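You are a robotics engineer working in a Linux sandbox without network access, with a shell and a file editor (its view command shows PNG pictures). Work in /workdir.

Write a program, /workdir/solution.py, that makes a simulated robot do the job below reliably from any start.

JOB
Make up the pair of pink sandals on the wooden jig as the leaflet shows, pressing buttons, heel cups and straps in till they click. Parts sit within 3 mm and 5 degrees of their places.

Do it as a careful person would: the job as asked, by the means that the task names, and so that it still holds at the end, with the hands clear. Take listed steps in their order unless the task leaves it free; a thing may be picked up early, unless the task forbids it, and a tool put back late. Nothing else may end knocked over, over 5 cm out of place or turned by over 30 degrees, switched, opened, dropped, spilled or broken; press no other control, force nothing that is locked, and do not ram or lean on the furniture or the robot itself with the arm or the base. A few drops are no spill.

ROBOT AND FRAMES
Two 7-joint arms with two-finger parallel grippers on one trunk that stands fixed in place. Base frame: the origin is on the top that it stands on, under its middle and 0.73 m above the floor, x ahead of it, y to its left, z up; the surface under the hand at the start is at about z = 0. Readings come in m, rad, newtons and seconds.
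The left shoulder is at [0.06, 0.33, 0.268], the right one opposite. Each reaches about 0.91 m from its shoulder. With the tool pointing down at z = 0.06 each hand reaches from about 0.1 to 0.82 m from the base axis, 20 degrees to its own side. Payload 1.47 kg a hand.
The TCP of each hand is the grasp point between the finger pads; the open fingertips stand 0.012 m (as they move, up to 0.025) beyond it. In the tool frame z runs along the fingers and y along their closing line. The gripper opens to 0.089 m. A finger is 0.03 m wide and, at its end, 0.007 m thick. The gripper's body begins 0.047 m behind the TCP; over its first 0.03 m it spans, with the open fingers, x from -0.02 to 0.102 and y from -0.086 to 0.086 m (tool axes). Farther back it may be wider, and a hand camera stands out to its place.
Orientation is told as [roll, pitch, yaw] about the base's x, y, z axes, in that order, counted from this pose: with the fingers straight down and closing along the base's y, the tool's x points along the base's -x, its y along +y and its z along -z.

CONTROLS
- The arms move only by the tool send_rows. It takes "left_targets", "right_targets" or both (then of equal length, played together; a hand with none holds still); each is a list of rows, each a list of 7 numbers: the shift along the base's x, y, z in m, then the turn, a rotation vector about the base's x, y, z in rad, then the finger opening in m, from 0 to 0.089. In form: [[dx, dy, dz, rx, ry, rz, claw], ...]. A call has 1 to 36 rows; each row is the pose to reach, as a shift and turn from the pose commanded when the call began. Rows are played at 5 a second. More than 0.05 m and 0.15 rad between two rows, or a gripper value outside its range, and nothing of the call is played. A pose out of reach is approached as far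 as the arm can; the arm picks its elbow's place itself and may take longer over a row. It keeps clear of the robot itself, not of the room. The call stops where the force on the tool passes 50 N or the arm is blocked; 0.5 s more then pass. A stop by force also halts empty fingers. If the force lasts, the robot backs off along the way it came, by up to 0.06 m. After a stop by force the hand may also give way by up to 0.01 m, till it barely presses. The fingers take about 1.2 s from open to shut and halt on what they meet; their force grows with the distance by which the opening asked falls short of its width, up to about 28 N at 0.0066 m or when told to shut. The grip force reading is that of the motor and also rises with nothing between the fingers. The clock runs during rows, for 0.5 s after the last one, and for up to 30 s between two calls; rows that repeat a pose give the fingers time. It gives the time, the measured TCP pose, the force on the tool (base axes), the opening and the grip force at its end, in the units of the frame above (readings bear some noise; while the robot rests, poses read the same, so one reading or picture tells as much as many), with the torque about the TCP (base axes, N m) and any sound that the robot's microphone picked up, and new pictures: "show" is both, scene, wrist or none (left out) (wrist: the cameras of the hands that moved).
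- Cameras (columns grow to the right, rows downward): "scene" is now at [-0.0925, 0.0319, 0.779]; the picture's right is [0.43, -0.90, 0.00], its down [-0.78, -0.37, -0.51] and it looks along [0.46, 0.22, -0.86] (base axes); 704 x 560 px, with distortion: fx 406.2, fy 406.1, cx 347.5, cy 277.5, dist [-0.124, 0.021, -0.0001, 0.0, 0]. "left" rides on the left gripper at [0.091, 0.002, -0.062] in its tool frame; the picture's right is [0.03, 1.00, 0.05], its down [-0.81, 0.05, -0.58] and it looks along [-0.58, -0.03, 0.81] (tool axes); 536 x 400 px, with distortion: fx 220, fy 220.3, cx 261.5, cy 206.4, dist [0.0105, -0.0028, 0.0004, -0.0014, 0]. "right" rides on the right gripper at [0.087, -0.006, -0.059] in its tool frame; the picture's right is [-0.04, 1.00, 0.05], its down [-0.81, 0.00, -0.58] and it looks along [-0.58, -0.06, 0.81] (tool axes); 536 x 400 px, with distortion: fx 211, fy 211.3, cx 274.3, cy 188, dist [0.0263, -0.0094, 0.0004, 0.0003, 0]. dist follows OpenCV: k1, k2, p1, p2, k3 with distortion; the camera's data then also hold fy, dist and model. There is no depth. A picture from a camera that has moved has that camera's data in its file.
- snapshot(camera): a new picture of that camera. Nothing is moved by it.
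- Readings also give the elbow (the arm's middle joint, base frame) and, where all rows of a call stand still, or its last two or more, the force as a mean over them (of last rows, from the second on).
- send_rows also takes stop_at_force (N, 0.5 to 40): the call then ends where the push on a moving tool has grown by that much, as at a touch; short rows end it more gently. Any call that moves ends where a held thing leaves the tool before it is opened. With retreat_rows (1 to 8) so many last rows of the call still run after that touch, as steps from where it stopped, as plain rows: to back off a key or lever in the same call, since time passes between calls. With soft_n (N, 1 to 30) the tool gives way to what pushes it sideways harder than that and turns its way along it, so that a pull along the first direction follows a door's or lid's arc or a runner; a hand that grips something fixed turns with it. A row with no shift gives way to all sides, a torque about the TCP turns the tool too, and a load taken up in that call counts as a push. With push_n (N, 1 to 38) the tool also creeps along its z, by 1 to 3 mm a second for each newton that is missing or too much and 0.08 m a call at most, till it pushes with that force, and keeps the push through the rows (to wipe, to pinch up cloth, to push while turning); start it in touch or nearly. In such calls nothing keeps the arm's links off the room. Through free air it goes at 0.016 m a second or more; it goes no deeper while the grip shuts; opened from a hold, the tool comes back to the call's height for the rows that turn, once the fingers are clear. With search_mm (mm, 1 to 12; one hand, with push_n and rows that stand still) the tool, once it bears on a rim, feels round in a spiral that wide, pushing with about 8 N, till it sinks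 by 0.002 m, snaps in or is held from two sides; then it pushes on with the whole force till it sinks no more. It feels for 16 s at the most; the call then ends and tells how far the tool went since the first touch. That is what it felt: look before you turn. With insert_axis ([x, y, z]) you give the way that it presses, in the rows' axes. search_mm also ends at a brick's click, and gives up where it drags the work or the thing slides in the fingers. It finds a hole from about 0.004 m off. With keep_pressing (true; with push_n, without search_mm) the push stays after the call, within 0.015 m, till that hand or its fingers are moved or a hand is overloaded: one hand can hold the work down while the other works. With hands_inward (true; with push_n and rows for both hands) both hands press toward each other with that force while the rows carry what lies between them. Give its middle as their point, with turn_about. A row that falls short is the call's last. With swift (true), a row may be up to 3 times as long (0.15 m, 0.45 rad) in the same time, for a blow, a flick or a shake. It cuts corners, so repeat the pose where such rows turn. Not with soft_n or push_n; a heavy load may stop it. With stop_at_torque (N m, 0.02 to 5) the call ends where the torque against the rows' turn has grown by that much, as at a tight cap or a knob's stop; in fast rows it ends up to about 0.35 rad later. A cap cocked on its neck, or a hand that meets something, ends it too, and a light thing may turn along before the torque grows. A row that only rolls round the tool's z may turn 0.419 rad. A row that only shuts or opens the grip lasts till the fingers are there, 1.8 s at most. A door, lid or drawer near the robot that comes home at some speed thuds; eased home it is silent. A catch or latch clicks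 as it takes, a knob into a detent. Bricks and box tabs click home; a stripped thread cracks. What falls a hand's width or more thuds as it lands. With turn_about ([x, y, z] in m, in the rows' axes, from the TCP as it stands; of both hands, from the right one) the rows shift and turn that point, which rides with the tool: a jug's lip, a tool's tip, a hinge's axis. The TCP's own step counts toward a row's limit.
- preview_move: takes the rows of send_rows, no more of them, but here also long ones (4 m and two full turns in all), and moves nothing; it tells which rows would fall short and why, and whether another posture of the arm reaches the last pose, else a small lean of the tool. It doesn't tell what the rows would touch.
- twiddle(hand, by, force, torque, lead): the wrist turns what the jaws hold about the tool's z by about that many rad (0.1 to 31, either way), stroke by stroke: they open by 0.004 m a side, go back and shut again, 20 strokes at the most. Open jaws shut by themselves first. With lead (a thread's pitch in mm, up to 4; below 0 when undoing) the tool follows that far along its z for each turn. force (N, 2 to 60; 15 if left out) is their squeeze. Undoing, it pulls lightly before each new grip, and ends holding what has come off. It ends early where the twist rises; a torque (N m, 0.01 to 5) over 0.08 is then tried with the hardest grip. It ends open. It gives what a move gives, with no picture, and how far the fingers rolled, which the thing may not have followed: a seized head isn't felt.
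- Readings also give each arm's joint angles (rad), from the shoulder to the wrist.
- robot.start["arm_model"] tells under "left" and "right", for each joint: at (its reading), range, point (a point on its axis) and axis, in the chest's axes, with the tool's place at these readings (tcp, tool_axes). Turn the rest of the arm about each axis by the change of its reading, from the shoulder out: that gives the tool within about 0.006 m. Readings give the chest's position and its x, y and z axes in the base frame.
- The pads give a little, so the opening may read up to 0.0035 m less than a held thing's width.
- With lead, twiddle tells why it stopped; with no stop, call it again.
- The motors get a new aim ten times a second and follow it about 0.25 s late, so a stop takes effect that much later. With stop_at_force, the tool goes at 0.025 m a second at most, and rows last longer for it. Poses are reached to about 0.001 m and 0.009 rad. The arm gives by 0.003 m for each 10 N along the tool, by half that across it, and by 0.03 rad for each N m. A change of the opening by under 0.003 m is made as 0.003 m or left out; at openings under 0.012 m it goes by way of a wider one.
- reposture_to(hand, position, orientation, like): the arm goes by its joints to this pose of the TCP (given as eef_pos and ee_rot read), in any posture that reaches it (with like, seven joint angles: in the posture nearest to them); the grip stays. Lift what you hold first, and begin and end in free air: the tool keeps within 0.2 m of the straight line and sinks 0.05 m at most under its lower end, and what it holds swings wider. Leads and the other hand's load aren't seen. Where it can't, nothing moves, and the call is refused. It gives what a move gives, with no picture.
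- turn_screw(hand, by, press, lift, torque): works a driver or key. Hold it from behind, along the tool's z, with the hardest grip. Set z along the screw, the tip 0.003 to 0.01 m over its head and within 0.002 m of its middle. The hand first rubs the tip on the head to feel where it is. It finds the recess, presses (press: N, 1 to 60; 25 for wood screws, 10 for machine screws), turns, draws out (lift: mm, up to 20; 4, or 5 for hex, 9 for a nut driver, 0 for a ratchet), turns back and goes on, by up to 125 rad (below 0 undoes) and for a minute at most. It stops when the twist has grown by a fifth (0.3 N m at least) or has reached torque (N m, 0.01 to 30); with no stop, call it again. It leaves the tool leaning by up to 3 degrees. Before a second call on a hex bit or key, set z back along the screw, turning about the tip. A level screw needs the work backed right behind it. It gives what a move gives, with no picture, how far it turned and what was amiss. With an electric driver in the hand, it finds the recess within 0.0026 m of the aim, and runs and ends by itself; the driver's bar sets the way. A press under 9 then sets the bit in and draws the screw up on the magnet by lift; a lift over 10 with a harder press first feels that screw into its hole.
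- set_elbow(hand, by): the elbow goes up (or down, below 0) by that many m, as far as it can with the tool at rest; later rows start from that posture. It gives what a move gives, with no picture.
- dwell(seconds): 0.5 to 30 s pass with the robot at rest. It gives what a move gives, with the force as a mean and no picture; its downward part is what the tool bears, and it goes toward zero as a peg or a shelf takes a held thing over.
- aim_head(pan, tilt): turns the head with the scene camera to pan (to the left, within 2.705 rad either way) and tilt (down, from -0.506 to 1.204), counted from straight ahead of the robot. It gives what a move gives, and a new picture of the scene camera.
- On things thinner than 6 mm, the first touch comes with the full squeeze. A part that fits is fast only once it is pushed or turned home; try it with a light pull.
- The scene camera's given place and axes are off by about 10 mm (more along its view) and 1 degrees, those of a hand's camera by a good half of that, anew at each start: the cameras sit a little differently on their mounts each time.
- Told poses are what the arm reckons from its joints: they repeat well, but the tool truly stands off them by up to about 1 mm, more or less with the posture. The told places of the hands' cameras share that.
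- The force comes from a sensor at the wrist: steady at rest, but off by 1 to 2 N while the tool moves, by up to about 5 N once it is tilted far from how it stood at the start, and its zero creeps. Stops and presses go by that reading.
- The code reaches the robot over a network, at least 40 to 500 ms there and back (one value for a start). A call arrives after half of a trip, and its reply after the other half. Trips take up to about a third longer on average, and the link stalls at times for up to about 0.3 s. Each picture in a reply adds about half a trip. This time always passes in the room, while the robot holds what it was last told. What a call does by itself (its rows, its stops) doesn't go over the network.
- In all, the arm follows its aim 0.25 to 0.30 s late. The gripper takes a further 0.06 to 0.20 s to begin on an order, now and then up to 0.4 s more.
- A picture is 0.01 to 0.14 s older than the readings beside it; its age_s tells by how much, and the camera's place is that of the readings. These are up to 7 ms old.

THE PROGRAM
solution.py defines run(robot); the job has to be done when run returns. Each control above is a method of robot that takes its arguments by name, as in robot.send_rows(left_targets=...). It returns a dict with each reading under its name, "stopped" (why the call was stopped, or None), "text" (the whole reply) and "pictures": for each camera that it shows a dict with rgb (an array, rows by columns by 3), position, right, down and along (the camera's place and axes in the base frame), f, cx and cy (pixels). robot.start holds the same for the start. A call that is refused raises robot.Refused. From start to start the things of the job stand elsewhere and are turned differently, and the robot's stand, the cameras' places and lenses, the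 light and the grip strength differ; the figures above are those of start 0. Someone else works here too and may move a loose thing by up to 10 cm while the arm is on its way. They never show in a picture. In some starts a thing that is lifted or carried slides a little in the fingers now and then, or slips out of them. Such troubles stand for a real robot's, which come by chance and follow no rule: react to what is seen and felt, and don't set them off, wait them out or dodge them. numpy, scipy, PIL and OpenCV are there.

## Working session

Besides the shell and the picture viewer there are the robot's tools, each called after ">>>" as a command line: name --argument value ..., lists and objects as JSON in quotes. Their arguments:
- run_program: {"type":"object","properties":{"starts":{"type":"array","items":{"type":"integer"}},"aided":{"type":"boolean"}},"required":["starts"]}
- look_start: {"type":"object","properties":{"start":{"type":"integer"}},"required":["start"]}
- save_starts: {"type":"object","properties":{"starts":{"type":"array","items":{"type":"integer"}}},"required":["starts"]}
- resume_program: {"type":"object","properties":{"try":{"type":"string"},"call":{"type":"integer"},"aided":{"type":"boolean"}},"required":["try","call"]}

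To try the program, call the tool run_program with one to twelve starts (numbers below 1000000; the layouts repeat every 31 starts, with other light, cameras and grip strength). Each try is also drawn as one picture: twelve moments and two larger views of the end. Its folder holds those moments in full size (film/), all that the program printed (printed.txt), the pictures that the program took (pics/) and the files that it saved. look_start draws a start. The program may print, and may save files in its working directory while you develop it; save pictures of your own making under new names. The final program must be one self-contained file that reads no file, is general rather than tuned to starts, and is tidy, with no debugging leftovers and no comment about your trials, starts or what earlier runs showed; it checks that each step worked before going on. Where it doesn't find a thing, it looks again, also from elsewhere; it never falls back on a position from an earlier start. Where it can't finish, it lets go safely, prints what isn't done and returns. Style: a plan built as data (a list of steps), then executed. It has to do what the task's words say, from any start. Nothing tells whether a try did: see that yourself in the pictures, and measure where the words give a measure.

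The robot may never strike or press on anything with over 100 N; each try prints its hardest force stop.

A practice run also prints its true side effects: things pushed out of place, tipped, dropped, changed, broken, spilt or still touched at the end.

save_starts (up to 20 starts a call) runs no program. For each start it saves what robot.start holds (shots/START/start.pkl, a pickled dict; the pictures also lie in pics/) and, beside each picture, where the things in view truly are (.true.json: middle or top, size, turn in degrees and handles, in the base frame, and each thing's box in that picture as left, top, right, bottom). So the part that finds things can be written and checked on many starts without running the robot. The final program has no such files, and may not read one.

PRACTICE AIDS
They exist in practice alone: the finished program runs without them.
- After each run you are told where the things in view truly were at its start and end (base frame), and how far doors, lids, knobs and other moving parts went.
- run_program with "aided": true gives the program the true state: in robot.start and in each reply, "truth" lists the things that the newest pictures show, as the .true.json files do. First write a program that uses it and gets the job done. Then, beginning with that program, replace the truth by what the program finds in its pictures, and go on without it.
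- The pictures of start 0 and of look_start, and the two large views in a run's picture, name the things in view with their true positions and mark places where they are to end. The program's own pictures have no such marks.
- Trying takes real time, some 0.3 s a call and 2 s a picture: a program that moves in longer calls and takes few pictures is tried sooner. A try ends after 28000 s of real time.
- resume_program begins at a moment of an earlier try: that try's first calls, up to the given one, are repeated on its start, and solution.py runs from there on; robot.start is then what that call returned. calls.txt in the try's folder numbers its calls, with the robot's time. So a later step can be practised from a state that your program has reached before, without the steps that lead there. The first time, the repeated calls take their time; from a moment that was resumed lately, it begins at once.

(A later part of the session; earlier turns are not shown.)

>>> run_program --starts '[212,215,217,221,222,223,224,225,226,227,228,229]' --aided true

```text
start 212: the program ran to its end; ended at 1170 s after 884 calls; force stops 0; side effects: none; picture: runs/070_start212/film.png
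truly, at the start (base frame, m): left black outsole middle [0.245, 0.654, 0.016], turned 8.0 degrees; left cork midsole middle [0.164, 0.738, 0.004], turned 9.0 degrees; left cream footbed middle [0.278, 0.061, 0.002], turned -139.0 degrees; right black outsole middle [0.286, 0.296, 0.016], turned 1.0 degrees; right cork midsole middle [0.299, 0.188, 0.004], turned 12.0 degrees; right cream footbed middle [0.202, 0.856, 0.002], turned -178.0 degrees; teal cushion button middle [0.006, 0.525, 0.002], turned 21.0 degrees; teal cushion button middle [0.15, 0.561, 0.002], turned -7.0 degrees; pink heel cup middle [0.064, 0.513, 0.019], turned 19.0 degrees; pink buckle strap middle [0.491, 0.824, 0.007], turned -32.0 degrees; pink flower strap middle [0.376, 0.853, 0.023], turned 6.0 degrees; teal cushion button middle [0.076, 0.624, 0.002], turned -138.0 degrees; teal cushion button middle [0.151, 0.442, 0.002], turned 55.0 degrees; pink heel cup middle [0.429, 0.298, 0.023], turned 6.0 degrees; pink buckle strap middle [0.443, 0.214, 0.029], turned 6.0 degrees; pink flower strap middle [0.571, 0.21, 0.008], turned -48.0 degrees
truly, at the end (base frame, m): left black outsole middle [0.244, 0.649, 0.016], turned 7.0 degrees; left cork midsole middle [0.164, 0.738, 0.004], turned 9.0 degrees; left cream footbed middle [0.278, 0.061, 0.002], turned -139.0 degrees; right black outsole middle [0.286, 0.296, 0.016], turned 1.0 degrees; right cork midsole middle [0.299, 0.188, 0.004], turned 12.0 degrees; right cream footbed middle [0.202, 0.856, 0.002], turned -178.0 degrees; teal cushion button middle [0.006, 0.525, 0.002], turned 21.0 degrees; teal cushion button middle [0.15, 0.561, 0.002], turned -7.0 degrees; pink heel cup middle [0.064, 0.513, 0.019], turned 19.0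 degrees; pink buckle strap middle [0.491, 0.824, 0.007], turned -32.0 degrees; pink flower strap middle [0.376, 0.853, 0.023], turned 6.0 degrees; teal cushion button middle [0.076, 0.624, 0.002], turned -138.0 degrees; teal cushion button middle [0.151, 0.442, 0.002], turned 55.0 degrees; pink heel cup middle [0.429, 0.298, 0.023], turned 6.0 degrees; pink buckle strap middle [0.443, 0.214, 0.029], turned 6.0 degrees; pink flower strap middle [0.571, 0.21, 0.008], turned -48.0 degrees
Not done: place the outsole of the left sandal; place the outsole of the right sandal; place the mid

start 215: the program ran to its end; ended at 1226 s after 907 calls; force stops 0; side effects: none; picture: runs/070_start215/film.png
truly, at the start (base frame, m): left black outsole middle [0.237, 0.232, 0.013], turned 11.0 degrees; left cork midsole middle [0.318, 0.331, 0.002], turned -21.0 degrees; left cream footbed middle [0.256, -0.237, 0.0], turned -15.0 degrees; right black outsole middle [0.282, -0.111, 0.013], turned -27.0 degrees; right cork midsole middle [0.21, -0.331, 0.002], turned -13.0 degrees; right cream footbed middle [0.351, 0.448, 0.0], turned 2.0 degrees; teal cushion button middle [0.079, 0.031, 0.0], turned 151.0 degrees; pink heel cup middle [0.466, 0.252, 0.019], turned -5.0 degrees; pink buckle strap middle [0.478, 0.329, 0.024], turned -5.0 degrees; pink flower strap middle [0.562, 0.388, 0.005], turned -164.0 degrees; teal cushion button middle [0.167, 0.148, 0.0], turned -22.0 degrees; teal cushion button middle [0.228, -0.02, 0.0], turned 7.0 degrees; pink heel cup middle [0.433, -0.141, 0.019], turned -5.0 degrees; pink buckle strap middle [0.114, -0.167, 0.004], turned 95.0 degrees; pink flower strap middle [0.346, -0.363, 0.005], turned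 -9.0 degrees; sandal leaflet middle [0.602, 0.042, 0.119], turned -95.0 degrees
truly, at the end (base frame, m): left black outsole middle [0.373, 0.119, 0.026], turned -4.0 degrees; left cork midsole middle [0.374, 0.12, 0.024], turned -4.0 degrees; left cream footbed middle [0.373, 0.119, 0.034], turned -4.0 degrees; right black outsole middle [0.364, 0.005, 0.026], turned -6.0 degrees; right cork midsole middle [0.363, 0.005, 0.024], turned -6.0 degrees; right cream footbed middle [0.364, 0.005, 0.034], turned -6.0 degrees; teal cushion button middle [0.381, 0.003, 0.043], turned -15.0 degrees; teal cushion button middle [0.391, 0.119, 0.043], turned 125.0 degrees; pink heel cup middle [0.319, 0.123, 0.051], turned -4.0 degrees; pink buckle strap middle [0.367, 0.123, 0.056], turned -3.0 degrees; pink flower strap middle [0.413, 0.117, 0.051], turned 177.0 degrees; teal cushion button middle [0.318, 0.124, 0.043], turned -64.0 degrees; teal cushion button middle [0.309, 0.011, 0.043], turned -114.0 degrees; pink heel cup middle [0.309, 0.011, 0.051], turned -6.0 degrees; pink buckle strap middle [0.357, 0.003, 0.056], turned -6.0 degrees; pink flower strap middle [0.404, 0.001, 0.051], turned -6.0 degrees
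Both sandals are made up.

start 217: the program ran to its end; ended at 1133 s after 847 calls; force stops 0; side effects: none; picture: runs/070_start217/film.png
truly, at the start (base frame, m): left black outsole middle [0.429, 0.542, 0.018], turned 6.0 degrees; left cork midsole middle [0.391, 0.685, 0.006], turned -22.0 degrees; left cream footbed middle [0.473, 0.764, 0.004], turned 152.0 degrees; right black outsole middle [0.363, 0.195, 0.018], turned -11.0 degrees; right cork midsole middle [0.33, 0.114, 0.006], turned -13.0 degrees; right cream footbed middle [0.244, 0.019, 0.004], turned 138.0 degrees; teal cushion button middle [0.253, 0.498, 0.005], turned -126.0 degrees; teal cushion button middle [0.271, 0.614, 0.005], turned 86.0 degrees; pink heel cup middle [0.565, 0.539, 0.026], turned -10.0 degrees; pink buckle strap middle [0.279, 0.418, 0.01], turned 22.0 degrees; pink flower strap middle [0.71, 0.637, 0.01], turned -37.0 degrees; teal cushion button middle [0.297, 0.351, 0.005], turned 119.0 degrees; teal cushion button middle [0.218, 0.448, 0.005], turned -137.0 degrees; pink heel cup middle [0.152, 0.277, 0.021], turned 123.0 degrees; pink buckle strap middle [0.574, 0.068, 0.01], turned 164.0 degrees; pink flower strap middle [0.583, -0.034, 0.01], turned 38.0 degrees
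truly, at the end (base frame, m): left black outsole middle [0.463, 0.426, 0.033], turned -10.0 degrees; left cork midsole middle [0.462, 0.425, 0.03], turned -10.0 degrees; left cream footbed middle [0.462, 0.426, 0.041], turned -10.0 degrees; right black outsole middle [0.44, 0.306, 0.033], turned -10.0 degrees; right cork midsole middle [0.44, 0.306, 0.03], turned -10.0 degrees; right cream footbed middle [0.439, 0.306, 0.041], turned -10.0 degrees; teal cushion button middle [0.481, 0.423, 0.051], turned -136.0 degrees; teal cushion button middle [0.404, 0.436, 0.051], turned 70.0 degrees; pink heel cup middle [0.404, 0.436, 0.059], turned -10.0 degrees; pink buckle strap middle [0.456, 0.43, 0.065], turned 170.0 degrees; pink flower strap middle [0.504, 0.418, 0.059], turned -9.0 degrees; teal cushion button middle [0.382, 0.316, 0.051], turned 78.0 degrees; teal cushion button middle [0.458, 0.302, 0.051], turned 36.0 degrees; pink heel cup middle [0.382, 0.316, 0.059], turned -11.0 degrees; pink buckle strap middle [0.432, 0.304, 0.065], turned -11.0 degrees; pink flower strap middle [0.481, 0.298, 0.059], turned -10.0 degrees
Both sandals are made up.

start 221: the program ran to its end; ended at 1569 s after 1078 calls; force stops 1, the hardest at 50 N; side effects: none; picture: runs/070_start221/film.png
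truly, at the start (base frame, m): left black outsole middle [0.347, -0.035, 0.012], turned 3.0 degrees; left cork midsole middle [0.207, 0.393, 0.0], turned 15.0 degrees; left cream footbed middle [0.246, 0.506, -0.002], turned 21.0 degrees; right black outsole middle [0.285, 0.295, 0.012], turned -170.0 degrees; right cork midsole middle [0.317, -0.169, 0.0], turned 9.0 degrees; right cream footbed middle [0.355, -0.26, -0.002], turned -8.0 degrees; teal cushion button middle [0.176, 0.152, -0.002], turned 59.0 degrees; teal cushion button middle [0.226, 0.163, -0.002], turned 55.0 degrees; pink heel cup middle [0.419, 0.344, 0.019], turned 9.0 degrees; pink buckle strap middle [0.468, 0.511, 0.003], turned -12.0 degrees; pink flower strap middle [0.396, 0.515, 0.019], turned 9.0 degrees; teal cushion button middle [0.166, 0.225, -0.002], turned -63.0 degrees; teal cushion button middle [0.071, 0.215, -0.002], turned 110.0 degrees; pink heel cup middle [0.596, -0.092, 0.014], turned 117.0 degrees; pink buckle strap middle [0.183, -0.05, 0.003], turned -151.0 degrees; pink flower strap middle [0.61, -0.217, 0.004], turned 171.0 degrees
truly, at the end (base frame, m): left black outsole middle [0.362, 0.199, 0.026], turned 10.0 degrees; left cork midsole middle [0.362, 0.199, 0.023], turned 9.0 degrees; left cream footbed middle [0.361, 0.198, 0.034], turned 9.0 degrees; right black outsole middle [0.38, 0.082, 0.026], turned 10.0 degrees; right cork midsole middle [0.38, 0.082, 0.023], turned 10.0 degrees; right cream footbed middle [0.379, 0.082, 0.034], turned 11.0 degrees; teal cushion button middle [0.323, 0.071, 0.044], turned -27.0 degrees; teal cushion button middle [0.398, 0.085, 0.044], turned -109.0 degrees; pink heel cup middle [0.305, 0.189, 0.052], turned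 9.0 degrees; pink buckle strap middle [0.354, 0.2, 0.057], turned 9.0 degrees; pink flower strap middle [0.403, 0.205, 0.052], turned -171.0 degrees; teal cushion button middle [0.304, 0.19, 0.044], turned 102.0 degrees; pink heel cup middle [0.323, 0.071, 0.052], turned 11.0 degrees; pink buckle strap middle [0.373, 0.078, 0.057], turned 11.0 degrees; pink flower strap middle [0.42, 0.09, 0.052], turned 10.0 degrees; red sanding drum middle [0.29, -0.498, 0.01], turned -33.0 degrees
Both sandals are made up.

start 222: the program ran to its end; ended at 1166 s after 923 calls; force stops 0; side effects: none; picture: runs/070_start222/film.png
truly, at the start (base frame, m): left black outsole middle [0.334, 0.156, 0.011], turned -13.0 degrees; left cork midsole middle [0.338, 0.272, 0.0], turned 11.0 degrees; left cream footbed middle [0.35, 0.379, -0.002], turned -18.0 degrees; right black outsole middle [0.244, -0.197, 0.011], turned -18.0 degrees; right cork midsole middle [0.137, -0.019, 0.0], turned -111.0 degrees; right cream footbed middle [0.234, -0.369, -0.002], turned -20.0 degrees; teal cushion button middle [0.147, 0.116, -0.002], turned 88.0 degrees; teal cushion button middle [0.164, 0.283, -0.002], turned -115.0 degrees; pink heel cup middle [0.722, 0.269, 0.013], turned 72.0 degrees; pink buckle strap middle [0.624, 0.207, 0.003], turned -174.0 degrees; pink flower strap middle [0.547, 0.313, 0.018], turned -13.0 degrees; teal cushion button middle [0.185, -0.261, -0.002], turned -156.0 degrees; teal cushion button middle [0.256, -0.046, -0.002], turned 108.0 degrees; pink heel cup middle [0.457, -0.366, 0.013], turned -49.0 degrees; pink buckle strap middle [0.534, -0.444, 0.003], turned -174.0 degrees; pink flower strap middle [0.292, -0.29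, 0.003], turned -161.0 degrees
truly, at the end (base frame, m): left black outsole middle [0.397, 0.035, 0.024], turned -12.0 degrees; left cork midsole middle [0.397, 0.034, 0.022], turned -12.0 degrees; left cream footbed middle [0.397, 0.035, 0.033], turned -11.0 degrees; right black outsole middle [0.373, -0.078, 0.024], turned -13.0 degrees; right cork midsole middle [0.373, -0.078, 0.022], turned -13.0 degrees; right cream footbed middle [0.372, -0.078, 0.033], turned -13.0 degrees; teal cushion button middle [0.414, 0.031, 0.042], turned 74.0 degrees; teal cushion button middle [0.342, 0.046, 0.042], turned -54.0 degrees; pink heel cup middle [0.342, 0.046, 0.05], turned -11.0 degrees; pink buckle strap middle [0.391, 0.039, 0.055], turned -12.0 degrees; pink flower strap middle [0.436, 0.026, 0.05], turned -11.0 degrees; teal cushion button middle [0.318, -0.066, 0.042], turned -139.0 degrees; teal cushion button middle [0.39, -0.083, 0.042], turned 140.0 degrees; pink heel cup middle [0.318, -0.066, 0.05], turned -13.0 degrees; pink buckle strap middle [0.365, -0.079, 0.055], turned -14.0 degrees; pink flower strap middle [0.412, -0.087, 0.05], turned -13.0 degrees
Both sandals are made up.

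start 223: the program ran to its end; ended at 1071 s after 858 calls; force stops 0; side effects: none; picture: runs/070_start223/film.png
truly, at the start (base frame, m): left black outsole middle [0.363, 0.556, 0.016], turned 14.0 degrees; left cork midsole middle [0.337, 0.671, 0.004], turned 3.0 degrees; left cream footbed middle [0.4, 0.761, 0.002], turned -11.0 degrees; right black outsole middle [0.323, 0.217, 0.016], turned 3.0 degrees; right cork midsole middle [0.303, 0.074, 0.004], turned -15.0 degrees; right cream footbed middle [0.232, -0.038, 0.002], turned 12.0 degrees; teal cushion button middle [0.203, 0.429, 0.003], turned -137.0 degrees; teal cushion button middle [0.161, 0.365, 0.003], turned 85.0 degrees; pink heel cup middle [0.506, 0.565, 0.023], turned -6.0 degrees; pink buckle strap middle [0.197, 0.571, 0.007], turned 74.0 degrees; pink flower strap middle [0.601, 0.655, 0.008], turned -111.0 degrees; teal cushion button middle [0.182, 0.233, 0.003], turned 69.0 degrees; teal cushion button middle [0.254, 0.469, 0.003], turned 56.0 degrees; pink heel cup middle [0.539, -0.025, 0.019], turned 147.0 degrees; pink buckle strap middle [0.434, -0.068, 0.007], turned -2.0 degrees; pink flower strap middle [0.532, 0.091, 0.008], turned -97.0 degrees
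truly, at the end (base frame, m): left black outsole middle [0.413, 0.441, 0.03], turned -5.0 degrees; left cork midsole middle [0.413, 0.442, 0.027], turned -5.0 degrees; left cream footbed middle [0.413, 0.441, 0.038], turned -4.0 degrees; right black outsole middle [0.402, 0.323, 0.03], turned -6.0 degrees; right cork midsole middle [0.402, 0.322, 0.027], turned -6.0 degrees; right cream footbed middle [0.402, 0.323, 0.038], turned -6.0 degrees; teal cushion button middle [0.431, 0.44, 0.048], turned 42.0 degrees; pink heel cup middle [0.355, 0.447, 0.056], turned -5.0 degrees; pink buckle strap middle [0.406, 0.445, 0.062], turned -4.0 degrees; pink flower strap middle [0.454, 0.438, 0.056], turned -5.0 degrees; teal cushion button middle [0.355, 0.447, 0.048], turned 66.0 degrees; pink heel cup middle [0.345, 0.329, 0.056], turned -6.0 degrees; pink buckle strap middle [0.395, 0.321, 0.062], turned -6.0 degrees; pink flower strap middle [0.444, 0.319, 0.056], turned -6.0 degrees; finisher leaflet middle [0.562, -0.423, 0.133], turned -96.0 degrees; yellow sanding drum middle [0.325, -0.236, 0.012], turned -104.0 degrees
Both sandals are made up.

start 224: the program ran to its end; ended at 1228 s after 760 calls; force stops 0; side effects: none; picture: runs/070_start224/film.png
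truly, at the start (base frame, m): left black outsole middle [0.347, 0.242, 0.014], turned 33.0 degrees; left cork midsole middle [0.254, 0.14, 0.003], turned 179.0 degrees; left cream footbed middle [0.339, 0.808, 0.001], turned -11.0 degrees; right black outsole middle [0.338, 0.581, 0.014], turned -14.0 degrees; right cork midsole middle [0.304, 0.023, 0.003], turned -1.0 degrees; right cream footbed middle [0.328, 0.677, 0.001], turned 168.0 degrees; teal cushion button middle [0.185, 0.552, 0.001], turned 5.0 degrees; teal cushion button middle [0.269, 0.425, 0.001], turned -91.0 degrees; pink heel cup middle [0.501, 0.612, 0.021], turned -4.0 degrees; pink buckle strap middle [0.511, 0.689, 0.026], turned -4.0 degrees; pink flower strap middle [0.569, 0.717, 0.009], turned 22.0 degrees; teal cushion button middle [0.192, 0.409, 0.001], turned -139.0 degrees; teal cushion button middle [0.196, 0.361, 0.001], turned 75.0 degrees; pink heel cup middle [0.562, 0.088, 0.016], turned 63.0 degrees; pink buckle strap middle [0.475, 0.14, 0.026], turned -4.0 degrees; pink flower strap middle [0.562, 0.004, 0.006], turned -136.0 degrees
truly, at the end (base frame, m): left black outsole middle [0.412, 0.476, 0.027], turned -3.0 degrees; left cork midsole middle [0.412, 0.476, 0.025], turned -3.0 degrees; left cream footbed middle [0.411, 0.476, 0.035], turned -3.0 degrees; right black outsole middle [0.403, 0.363, 0.027], turned -4.0 degrees; right cork midsole middle [0.404, 0.363, 0.025], turned -4.0 degrees; right cream footbed middle [0.403, 0.363, 0.035], turned -4.0 degrees; teal cushion button middle [0.357, 0.479, 0.044], turned -106.0 degrees; teal cushion button middle [0.429, 0.476, 0.044], turned -124.0 degrees; pink heel cup middle [0.357, 0.479, 0.052], turned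 -3.0 degrees; pink buckle strap middle [0.405, 0.479, 0.057], turned -3.0 degrees; pink flower strap middle [0.451, 0.473, 0.052], turned -3.0 degrees; pink heel cup middle [0.349, 0.366, 0.052], turned -4.0 degrees; pink buckle strap middle [0.396, 0.36, 0.057], turned -4.0 degrees; pink flower strap middle [0.443, 0.36, 0.052], turned 176.0 degrees; finisher leaflet middle [0.591, -0.378, 0.123], turned -94.0 degrees; brass burnishing disc middle [0.437, -0.19, 0.005], turned -105.0 degrees
Both sandals are made up.

start 225: the program ran to its end; ended at 1109 s after 838 calls; force stops 0; side effects: none; picture: runs/070_start225/film.png
truly, at the start (base frame, m): left black outsole middle [0.273, 0.434, 0.019], turned 24.0 degrees; left cork midsole middle [0.407, 0.552, 0.007], turned -11.0 degrees; left cream footbed middle [0.241, -0.106, 0.005], turned -178.0 degrees; right black outsole middle [0.369, 0.101, 0.019], turned -17.0 degrees; right cork midsole middle [0.355, -0.009, 0.007], turned -10.0 degrees; right cream footbed middle [0.404, 0.663, 0.005], turned 157.0 degrees; teal cushion button middle [0.519, 0.407, 0.005], turned 88.0 degrees; teal cushion button middle [0.41, 0.414, 0.005], turned 122.0 degrees; pink heel cup middle [0.577, 0.431, 0.026], turned -11.0 degrees; pink buckle strap middle [0.794, 0.536, 0.01], turned 2.0 degrees; pink flower strap middle [0.711, 0.519, 0.01], turned 173.0 degrees; teal cushion button middle [0.215, 0.26, 0.005], turned 99.0 degrees; teal cushion button middle [0.294, 0.343, 0.005], turned 169.0 degrees; pink heel cup middle [0.506, 0.06, 0.026], turned -11.0 degrees; pink buckle strap middle [0.546, -0.056, 0.027], turned -18.0 degrees; pink flower strap middle [0.606, -0.147, 0.01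], turned 72.0 degrees
truly, at the end (base frame, m): left black outsole middle [0.475, 0.321, 0.034], turned -11.0 degrees; left cork midsole middle [0.474, 0.321, 0.031], turned -11.0 degrees; left cream footbed middle [0.474, 0.321, 0.042], turned -10.0 degrees; right black outsole middle [0.453, 0.199, 0.034], turned -11.0 degrees; right cork midsole middle [0.453, 0.199, 0.031], turned -12.0 degrees; right cream footbed middle [0.453, 0.199, 0.042], turned -11.0 degrees; teal cushion button middle [0.493, 0.318, 0.052], turned -133.0 degrees; teal cushion button middle [0.415, 0.333, 0.052], turned 174.0 degrees; pink heel cup middle [0.415, 0.332, 0.061], turned -11.0 degrees; pink buckle strap middle [0.468, 0.325, 0.067], turned -10.0 degrees; pink flower strap middle [0.517, 0.313, 0.061], turned -10.0 degrees; teal cushion button middle [0.393, 0.21, 0.052], turned -57.0 degrees; teal cushion button middle [0.471, 0.194, 0.052], turned 92.0 degrees; pink heel cup middle [0.393, 0.21, 0.061], turned -11.0 degrees; pink buckle strap middle [0.445, 0.197, 0.067], turned -11.0 degrees; pink flower strap middle [0.496, 0.191, 0.061], turned -11.0 degrees
Both sandals are made up.

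start 226: the program ran to its end; ended at 1094 s after 866 calls; force stops 0; side effects: none; picture: runs/070_start226/film.png
truly, at the start (base frame, m): left black outsole middle [0.299, 0.581, 0.011], turned -4.0 degrees; left cork midsole middle [0.237, 0.675, 0.0], turned -14.0 degrees; left cream footbed middle [0.409, 0.782, -0.002], turned 0.0 degrees; right black outsole middle [0.338, 0.217, 0.011], turned -8.0 degrees; right cork midsole middle [0.296, 0.092, 0.0], turned -1.0 degrees; right cream footbed middle [0.281, 0.008, -0.002], turned -18.0 degrees; teal cushion button middle [0.232, 0.381, -0.002], turned -136.0 degrees; teal cushion button middle [0.141, 0.491, -0.002], turned 3.0 degrees; pink heel cup middle [0.711, 0.641, 0.013], turned -81.0 degrees; pink buckle strap middle [0.616, 0.615, 0.002], turned 165.0 degrees; pink flower strap middle [0.635, 0.774, 0.003], turned 25.0 degrees; teal cushion button middle [0.172, 0.37, -0.002], turned 144.0 degrees; teal cushion button middle [0.177, 0.304, -0.002], turned -39.0 degrees; pink heel cup middle [0.474, 0.182, 0.018], turned -8.0 degrees; pink buckle strap middle [0.619, 0.065, 0.002], turned -69.0 degrees; pink flower strap middle [0.457, 0.016, 0.018], turned -8.0 degrees
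truly, at the end (base frame, m): left black outsole middle [0.427, 0.444, 0.024], turned -7.0 degrees; left cork midsole middle [0.427, 0.445, 0.022], turned -7.0 degrees; left cream footbed middle [0.426, 0.445, 0.033], turned -7.0 degrees; right black outsole middle [0.412, 0.33, 0.024], turned -8.0 degrees; right cork midsole middle [0.412, 0.329, 0.022], turned -8.0 degrees; right cream footbed middle [0.411, 0.33, 0.033], turned -8.0 degrees; teal cushion button middle [0.444, 0.443, 0.042], turned 179.0 degrees; teal cushion button middle [0.371, 0.451, 0.042], turned -8.0 degrees; pink heel cup middle [0.371, 0.452, 0.05], turned -7.0 degrees; pink buckle strap middle [0.42, 0.448, 0.055], turned -7.0 degrees; pink flower strap middle [0.467, 0.439, 0.05], turned 173.0 degrees; teal cushion button middle [0.356, 0.337, 0.042], turned -145.0 degrees; pink heel cup middle [0.356, 0.337, 0.05], turned -8.0 degrees; pink buckle strap middle [0.404, 0.328, 0.055], turned -8.0 degrees; pink flower strap middle [0.451, 0.324, 0.05], turned -8.0 degrees; finisher leaflet middle [0.548, -0.422, 0.118], turned -98.0 degrees
Both sandals are made up.

start 227: the program ran to its end; ended at 1064 s after 815 calls; force stops 0; side effects: none; picture: runs/070_start227/film.png
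truly, at the start (base frame, m): left black outsole middle [0.36, 0.487, 0.016], turned -6.0 degrees; left cork midsole middle [0.244, 0.034, 0.005], turned 6.0 degrees; left cream footbed middle [0.469, 0.684, 0.003], turned 5.0 degrees; right black outsole middle [0.31, 0.14, 0.016], turned -11.0 degrees; right cork midsole middle [0.374, 0.581, 0.005], turned -11.0 degrees; right cream footbed middle [0.294, -0.104, 0.003], turned -12.0 degrees; teal cushion button middle [0.275, 0.389, 0.003], turned 74.0 degrees; teal cushion button middle [0.201, 0.461, 0.003], turned -115.0 degrees; pink heel cup middle [0.557, 0.476, 0.023], turned -10.0 degrees; pink buckle strap middle [0.577, 0.555, 0.029], turned -10.0 degrees; pink flower strap middle [0.676, 0.631, 0.008], turned -137.0 degrees; teal cushion button middle [0.201, 0.365, 0.003], turned -123.0 degrees; teal cushion button middle [0.162, 0.303, 0.003], turned -161.0 degrees; pink heel cup middle [0.649, -0.06, 0.019], turned -84.0 degrees; pink buckle strap middle [0.48, 0.013, 0.029], turned -10.0 degrees; pink flower strap middle [0.648, -0.141, 0.008], turned -10.0 degrees
truly, at the end (base frame, m): left black outsole middle [0.454, 0.358, 0.03], turned -10.0 degrees; left cork midsole middle [0.454, 0.358, 0.028], turned -10.0 degrees; left cream footbed middle [0.454, 0.358, 0.039], turned -9.0 degrees; right black outsole middle [0.433, 0.242, 0.03], turned -10.0 degrees; right cork midsole middle [0.433, 0.242, 0.028], turned -10.0 degrees; right cream footbed middle [0.433, 0.242, 0.039], turned -11.0 degrees; teal cushion button middle [0.472, 0.355, 0.048], turned -168.0 degrees; teal cushion button middle [0.398, 0.368, 0.048], turned 158.0 degrees; pink heel cup middle [0.398, 0.368, 0.056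], turned -9.0 degrees; pink buckle strap middle [0.447, 0.362, 0.062], turned -9.0 degrees; pink flower strap middle [0.494, 0.351, 0.056], turned 170.0 degrees; teal cushion button middle [0.451, 0.238, 0.048], turned 73.0 degrees; pink heel cup middle [0.377, 0.252, 0.056], turned -11.0 degrees; pink buckle strap middle [0.425, 0.24, 0.062], turned -10.0 degrees; pink flower strap middle [0.473, 0.235, 0.056], turned -11.0 degrees; finisher leaflet middle [0.536, -0.515, 0.14], turned -100.0 degrees
Both sandals are made up.

start 228: the program ran to its end; ended at 1175 s after 923 calls; force stops 0; side effects: none; picture: runs/070_start228/film.png
truly, at the start (base frame, m): left black outsole middle [0.379, 0.204, 0.012], turned 167.0 degrees; left cork midsole middle [0.448, 0.626, 0.0], turned -10.0 degrees; left cream footbed middle [0.525, 0.767, -0.002], turned -126.0 degrees; right black outsole middle [0.441, 0.533, 0.012], turned 160.0 degrees; right cork midsole middle [0.283, 0.064, 0.0], turned -11.0 degrees; right cream footbed middle [0.186, -0.026, -0.002], turned -22.0 degrees; teal cushion button middle [0.337, 0.424, -0.002], turned -136.0 degrees; teal cushion button middle [0.203, 0.441, -0.002], turned -18.0 degrees; pink heel cup middle [0.596, 0.515, 0.02], turned -13.0 degrees; pink buckle strap middle [0.664, 0.773, 0.003], turned -93.0 degrees; pink flower strap middle [0.64, 0.689, 0.019], turned -13.0 degrees; teal cushion button middle [0.286, 0.505, -0.002], turned 49.0 degrees; teal cushion button middle [0.187, 0.375, -0.002], turned -92.0 degrees; pink heel cup middle [0.628, 0.037, 0.015], turned -24.0 degrees; pink buckle strap middle [0.501, 0.061, 0.025], turned -13.0 degrees; pink flower strap middle [0.649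, -0.08, 0.004], turned -52.0 degrees
truly, at the end (base frame, m): left black outsole middle [0.49, 0.408, 0.027], turned -13.0 degrees; left cork midsole middle [0.49, 0.409, 0.024], turned -12.0 degrees; left cream footbed middle [0.489, 0.408, 0.036], turned -12.0 degrees; right black outsole middle [0.463, 0.288, 0.027], turned -12.0 degrees; right cork midsole middle [0.463, 0.288, 0.024], turned -13.0 degrees; right cream footbed middle [0.463, 0.288, 0.036], turned -12.0 degrees; teal cushion button middle [0.482, 0.283, 0.046], turned -92.0 degrees; teal cushion button middle [0.508, 0.405, 0.046], turned -50.0 degrees; pink heel cup middle [0.431, 0.422, 0.054], turned -13.0 degrees; pink buckle strap middle [0.483, 0.413, 0.06], turned -12.0 degrees; pink flower strap middle [0.532, 0.399, 0.054], turned 168.0 degrees; teal cushion button middle [0.404, 0.3, 0.046], turned 168.0 degrees; pink heel cup middle [0.404, 0.301, 0.054], turned -12.0 degrees; pink buckle strap middle [0.455, 0.287, 0.06], turned -12.0 degrees; pink flower strap middle [0.506, 0.279, 0.054], turned 168.0 degrees; finisher leaflet middle [0.536, -0.469, 0.121], turned -103.0 degrees
Both sandals are made up.

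start 229: the program ran to its end; ended at 1901 s after 1287 calls; force stops 0; side effects: none; picture: runs/070_start229/film.png
truly, at the start (base frame, m): left black outsole middle [0.297, 0.235, 0.008], turned 4.0 degrees; left cork midsole middle [0.22, 0.317, -0.003], turned 26.0 degrees; left cream footbed middle [0.252, 0.438, -0.005], turned 5.0 degrees; right black outsole middle [0.305, -0.113, 0.008], turned -13.0 degrees; right cork midsole middle [0.315, -0.229, -0.003], turned 28.0 degrees; right cream footbed middle [0.233, -0.347, -0.005], turned -12.0 degrees; teal cushion button middle [0.136, 0.196, -0.005], turned 27.0 degrees; teal cushion button middle [0.103, 0.054, -0.005], turned -72.0 degrees; pink heel cup middle [0.434, 0.257, 0.015], turned 4.0 degrees; pink buckle strap middle [0.561, 0.427, 0.0], turned -120.0 degrees; pink flower strap middle [0.515, 0.354, 0.0], turned -51.0 degrees; teal cushion button middle [0.162, -0.036, -0.005], turned 145.0 degrees; pink heel cup middle [0.575, -0.184, 0.011], turned 128.0 degrees; pink buckle strap middle [0.491, -0.381, 0.0], turned -144.0 degrees; pink flower strap middle [0.657, -0.298, 0.0], turned 82.0 degrees; sandal leaflet middle [0.608, 0.085, 0.121], turned -87.0 degrees
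truly, at the end (base frame, m): left black outsole middle [0.363, 0.115, 0.022], turned 4.0 degrees; left cork midsole middle [0.363, 0.116, 0.019], turned 5.0 degrees; left cream footbed middle [0.362, 0.115, 0.03], turned 5.0 degrees; right black outsole middle [0.371, -0.001, 0.022], turned 3.0 degrees; right cork midsole middle [0.371, -0.001, 0.019], turned 3.0 degrees; right cream footbed middle [0.371, -0.001, 0.03], turned 3.0 degrees; teal cushion button middle [0.306, 0.111, 0.04], turned 83.0 degrees; teal cushion button middle [0.38, 0.117, 0.04], turned -23.0 degrees; pink heel cup middle [0.306, 0.111, 0.048], turned 5.0 degrees; pink buckle strap middle [0.355, 0.118, 0.053], turned 5.0 degrees; pink flower strap middle [0.403, 0.119, 0.047], turned 5.0 degrees; teal cushion button middle [0.315, -0.004, 0.04], turned -158.0 degrees; teal cushion button middle [0.389, -0.001, 0.04], turned 175.0 degrees; pink heel cup middle [0.315, -0.004, 0.048], turned 3.0 degrees; pink buckle strap middle [0.364, -0.004, 0.053], turned 3.0 degrees; pink flower strap middle [0.412, 0.002, 0.047], turned 3.0 degrees
Both sandals are made up.
```

```bash
cd /workdir && cp final_067.py solution.py
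python lg.py 070_start212 | cut -c1-130 | head -14; python lg.py 070_start212 95 150 | cut -c1-170 | head -34
```

```text
54 stock -0.003 179.936 Counter() [('buckle strap', (0.51)), ('button', (0.48))] <place outsole of left>
98 stock -0.003 179.759 Counter() [('buckle strap', (0.58)), ('flower strap', (0.58))]
118 REFUSED reposture_to it found no way there; nothing moved <place outsole of left>
118 it found no way there; nothing moved
              ~~~~~~~~~~~~~~~~~~~~~~~^^^^^^^^^^^^^^^^^^^^^^^^^^^^^^^^^^^^^^^^^^^^^^^
                                      orientation=angles.tolist(), like=joints.tolist()))
                                      ^^^^^^^^^^^^^^^^^^^^^^^^^^^^^^^^^^^^^^^^^^^^^^^^^^
  File "solution.py", line 2103, in call
    try: r = getattr(s.r, name)(**kw)
             ~~~~~~~~~~~~~~~~~~^^^^^^
           ~~~~~~~~~~~~^^
95 route 0.142 None 0.014
98 stock -0.003 179.759 Counter() [('buckle strap', (0.58)), ('flower strap', (0.58))]
98 ===== place the outsole of the left sandal
98 transfer outsole left True 1.236 [0.25 0.65 0.02] [0.32 0.54 0.01] 0.056 0.033 0.026
100 route 0.187 None 0.01
102 confirm outsole 0.816 254 [0.38 -0.08 -0.03 -0.09 0.07 -1.32] vs truth [0.72 -0.73 -0.49] 0
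106 down [0.09 0.05 0.57 0.66 -0.8 2.29] [-0.7 0.5 0.2]
108 grip 56.29 47.5 [-0.9 1.7 2.8]
111 held outsole 0.835 0.836 [-0.69 1.1 0.25 2.53 -1.62 -7.42]
112 route 0.096 outsole 0.014
114 held outsole 0.841 0.835 [-0.75 1.09 0.32 2.58 -2.21 -7.02]
115  > left hand would fall short: row 4 (row 4: joint 1, 7 at its end (1 is at the shoulder); short by 0.02 m and 0.0 rad; another posture of the arm reaches the last po
116  > left hand would fall short: row 4 (row 4: joint 1, 7 at its end (1 is at the shoulder); short by 0.02 m and 0.0 rad; another posture of the arm reaches the last po
117 route 0.34 outsole 0.015
118 REFUSED reposture_to it found no way there; nothing moved
118 PRINT Setback: it found no way there; nothing moved
118 elf.read(self.robot.reposture_to(hand=self.name, position=goal[:3, 3].tolist(),
              ~~~~~~~~~~~~~~~~~~~~~~~^^^^^^^^^^^^^^^^^^^^^^^^^^^^^^^^^^^^^^^^^^^^^^^
                                      orientation=angles.tolist(), like=joints.tolist()))
                                      ^^^^^^^^^^^^^^^^^^^^^^^^^^^^^^^^^^^^^^^^^^^^^^^^^^
  File "solution.py", line 2103, in call
    try: r = getattr(s.r, name)(**kw)
             ~~~~~~~~~~~~~~~~~~^^^^^^
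           ~~~~~~~~~~~~^^
Refused: it found no way there; nothing moved

120  > left hand out of reach, approached as far as the arm can: row 1
121 route 0.375 outsole 0.023
123 held outsole 0.807 0.818 [-0.7 1.1 0.23 3.24 -1.25 -7.97]
125 set -2.0 [0.44 -0.61 -0.38 -2.95 -1.84 -0.03] [-0.6 0.2 0.5]
```

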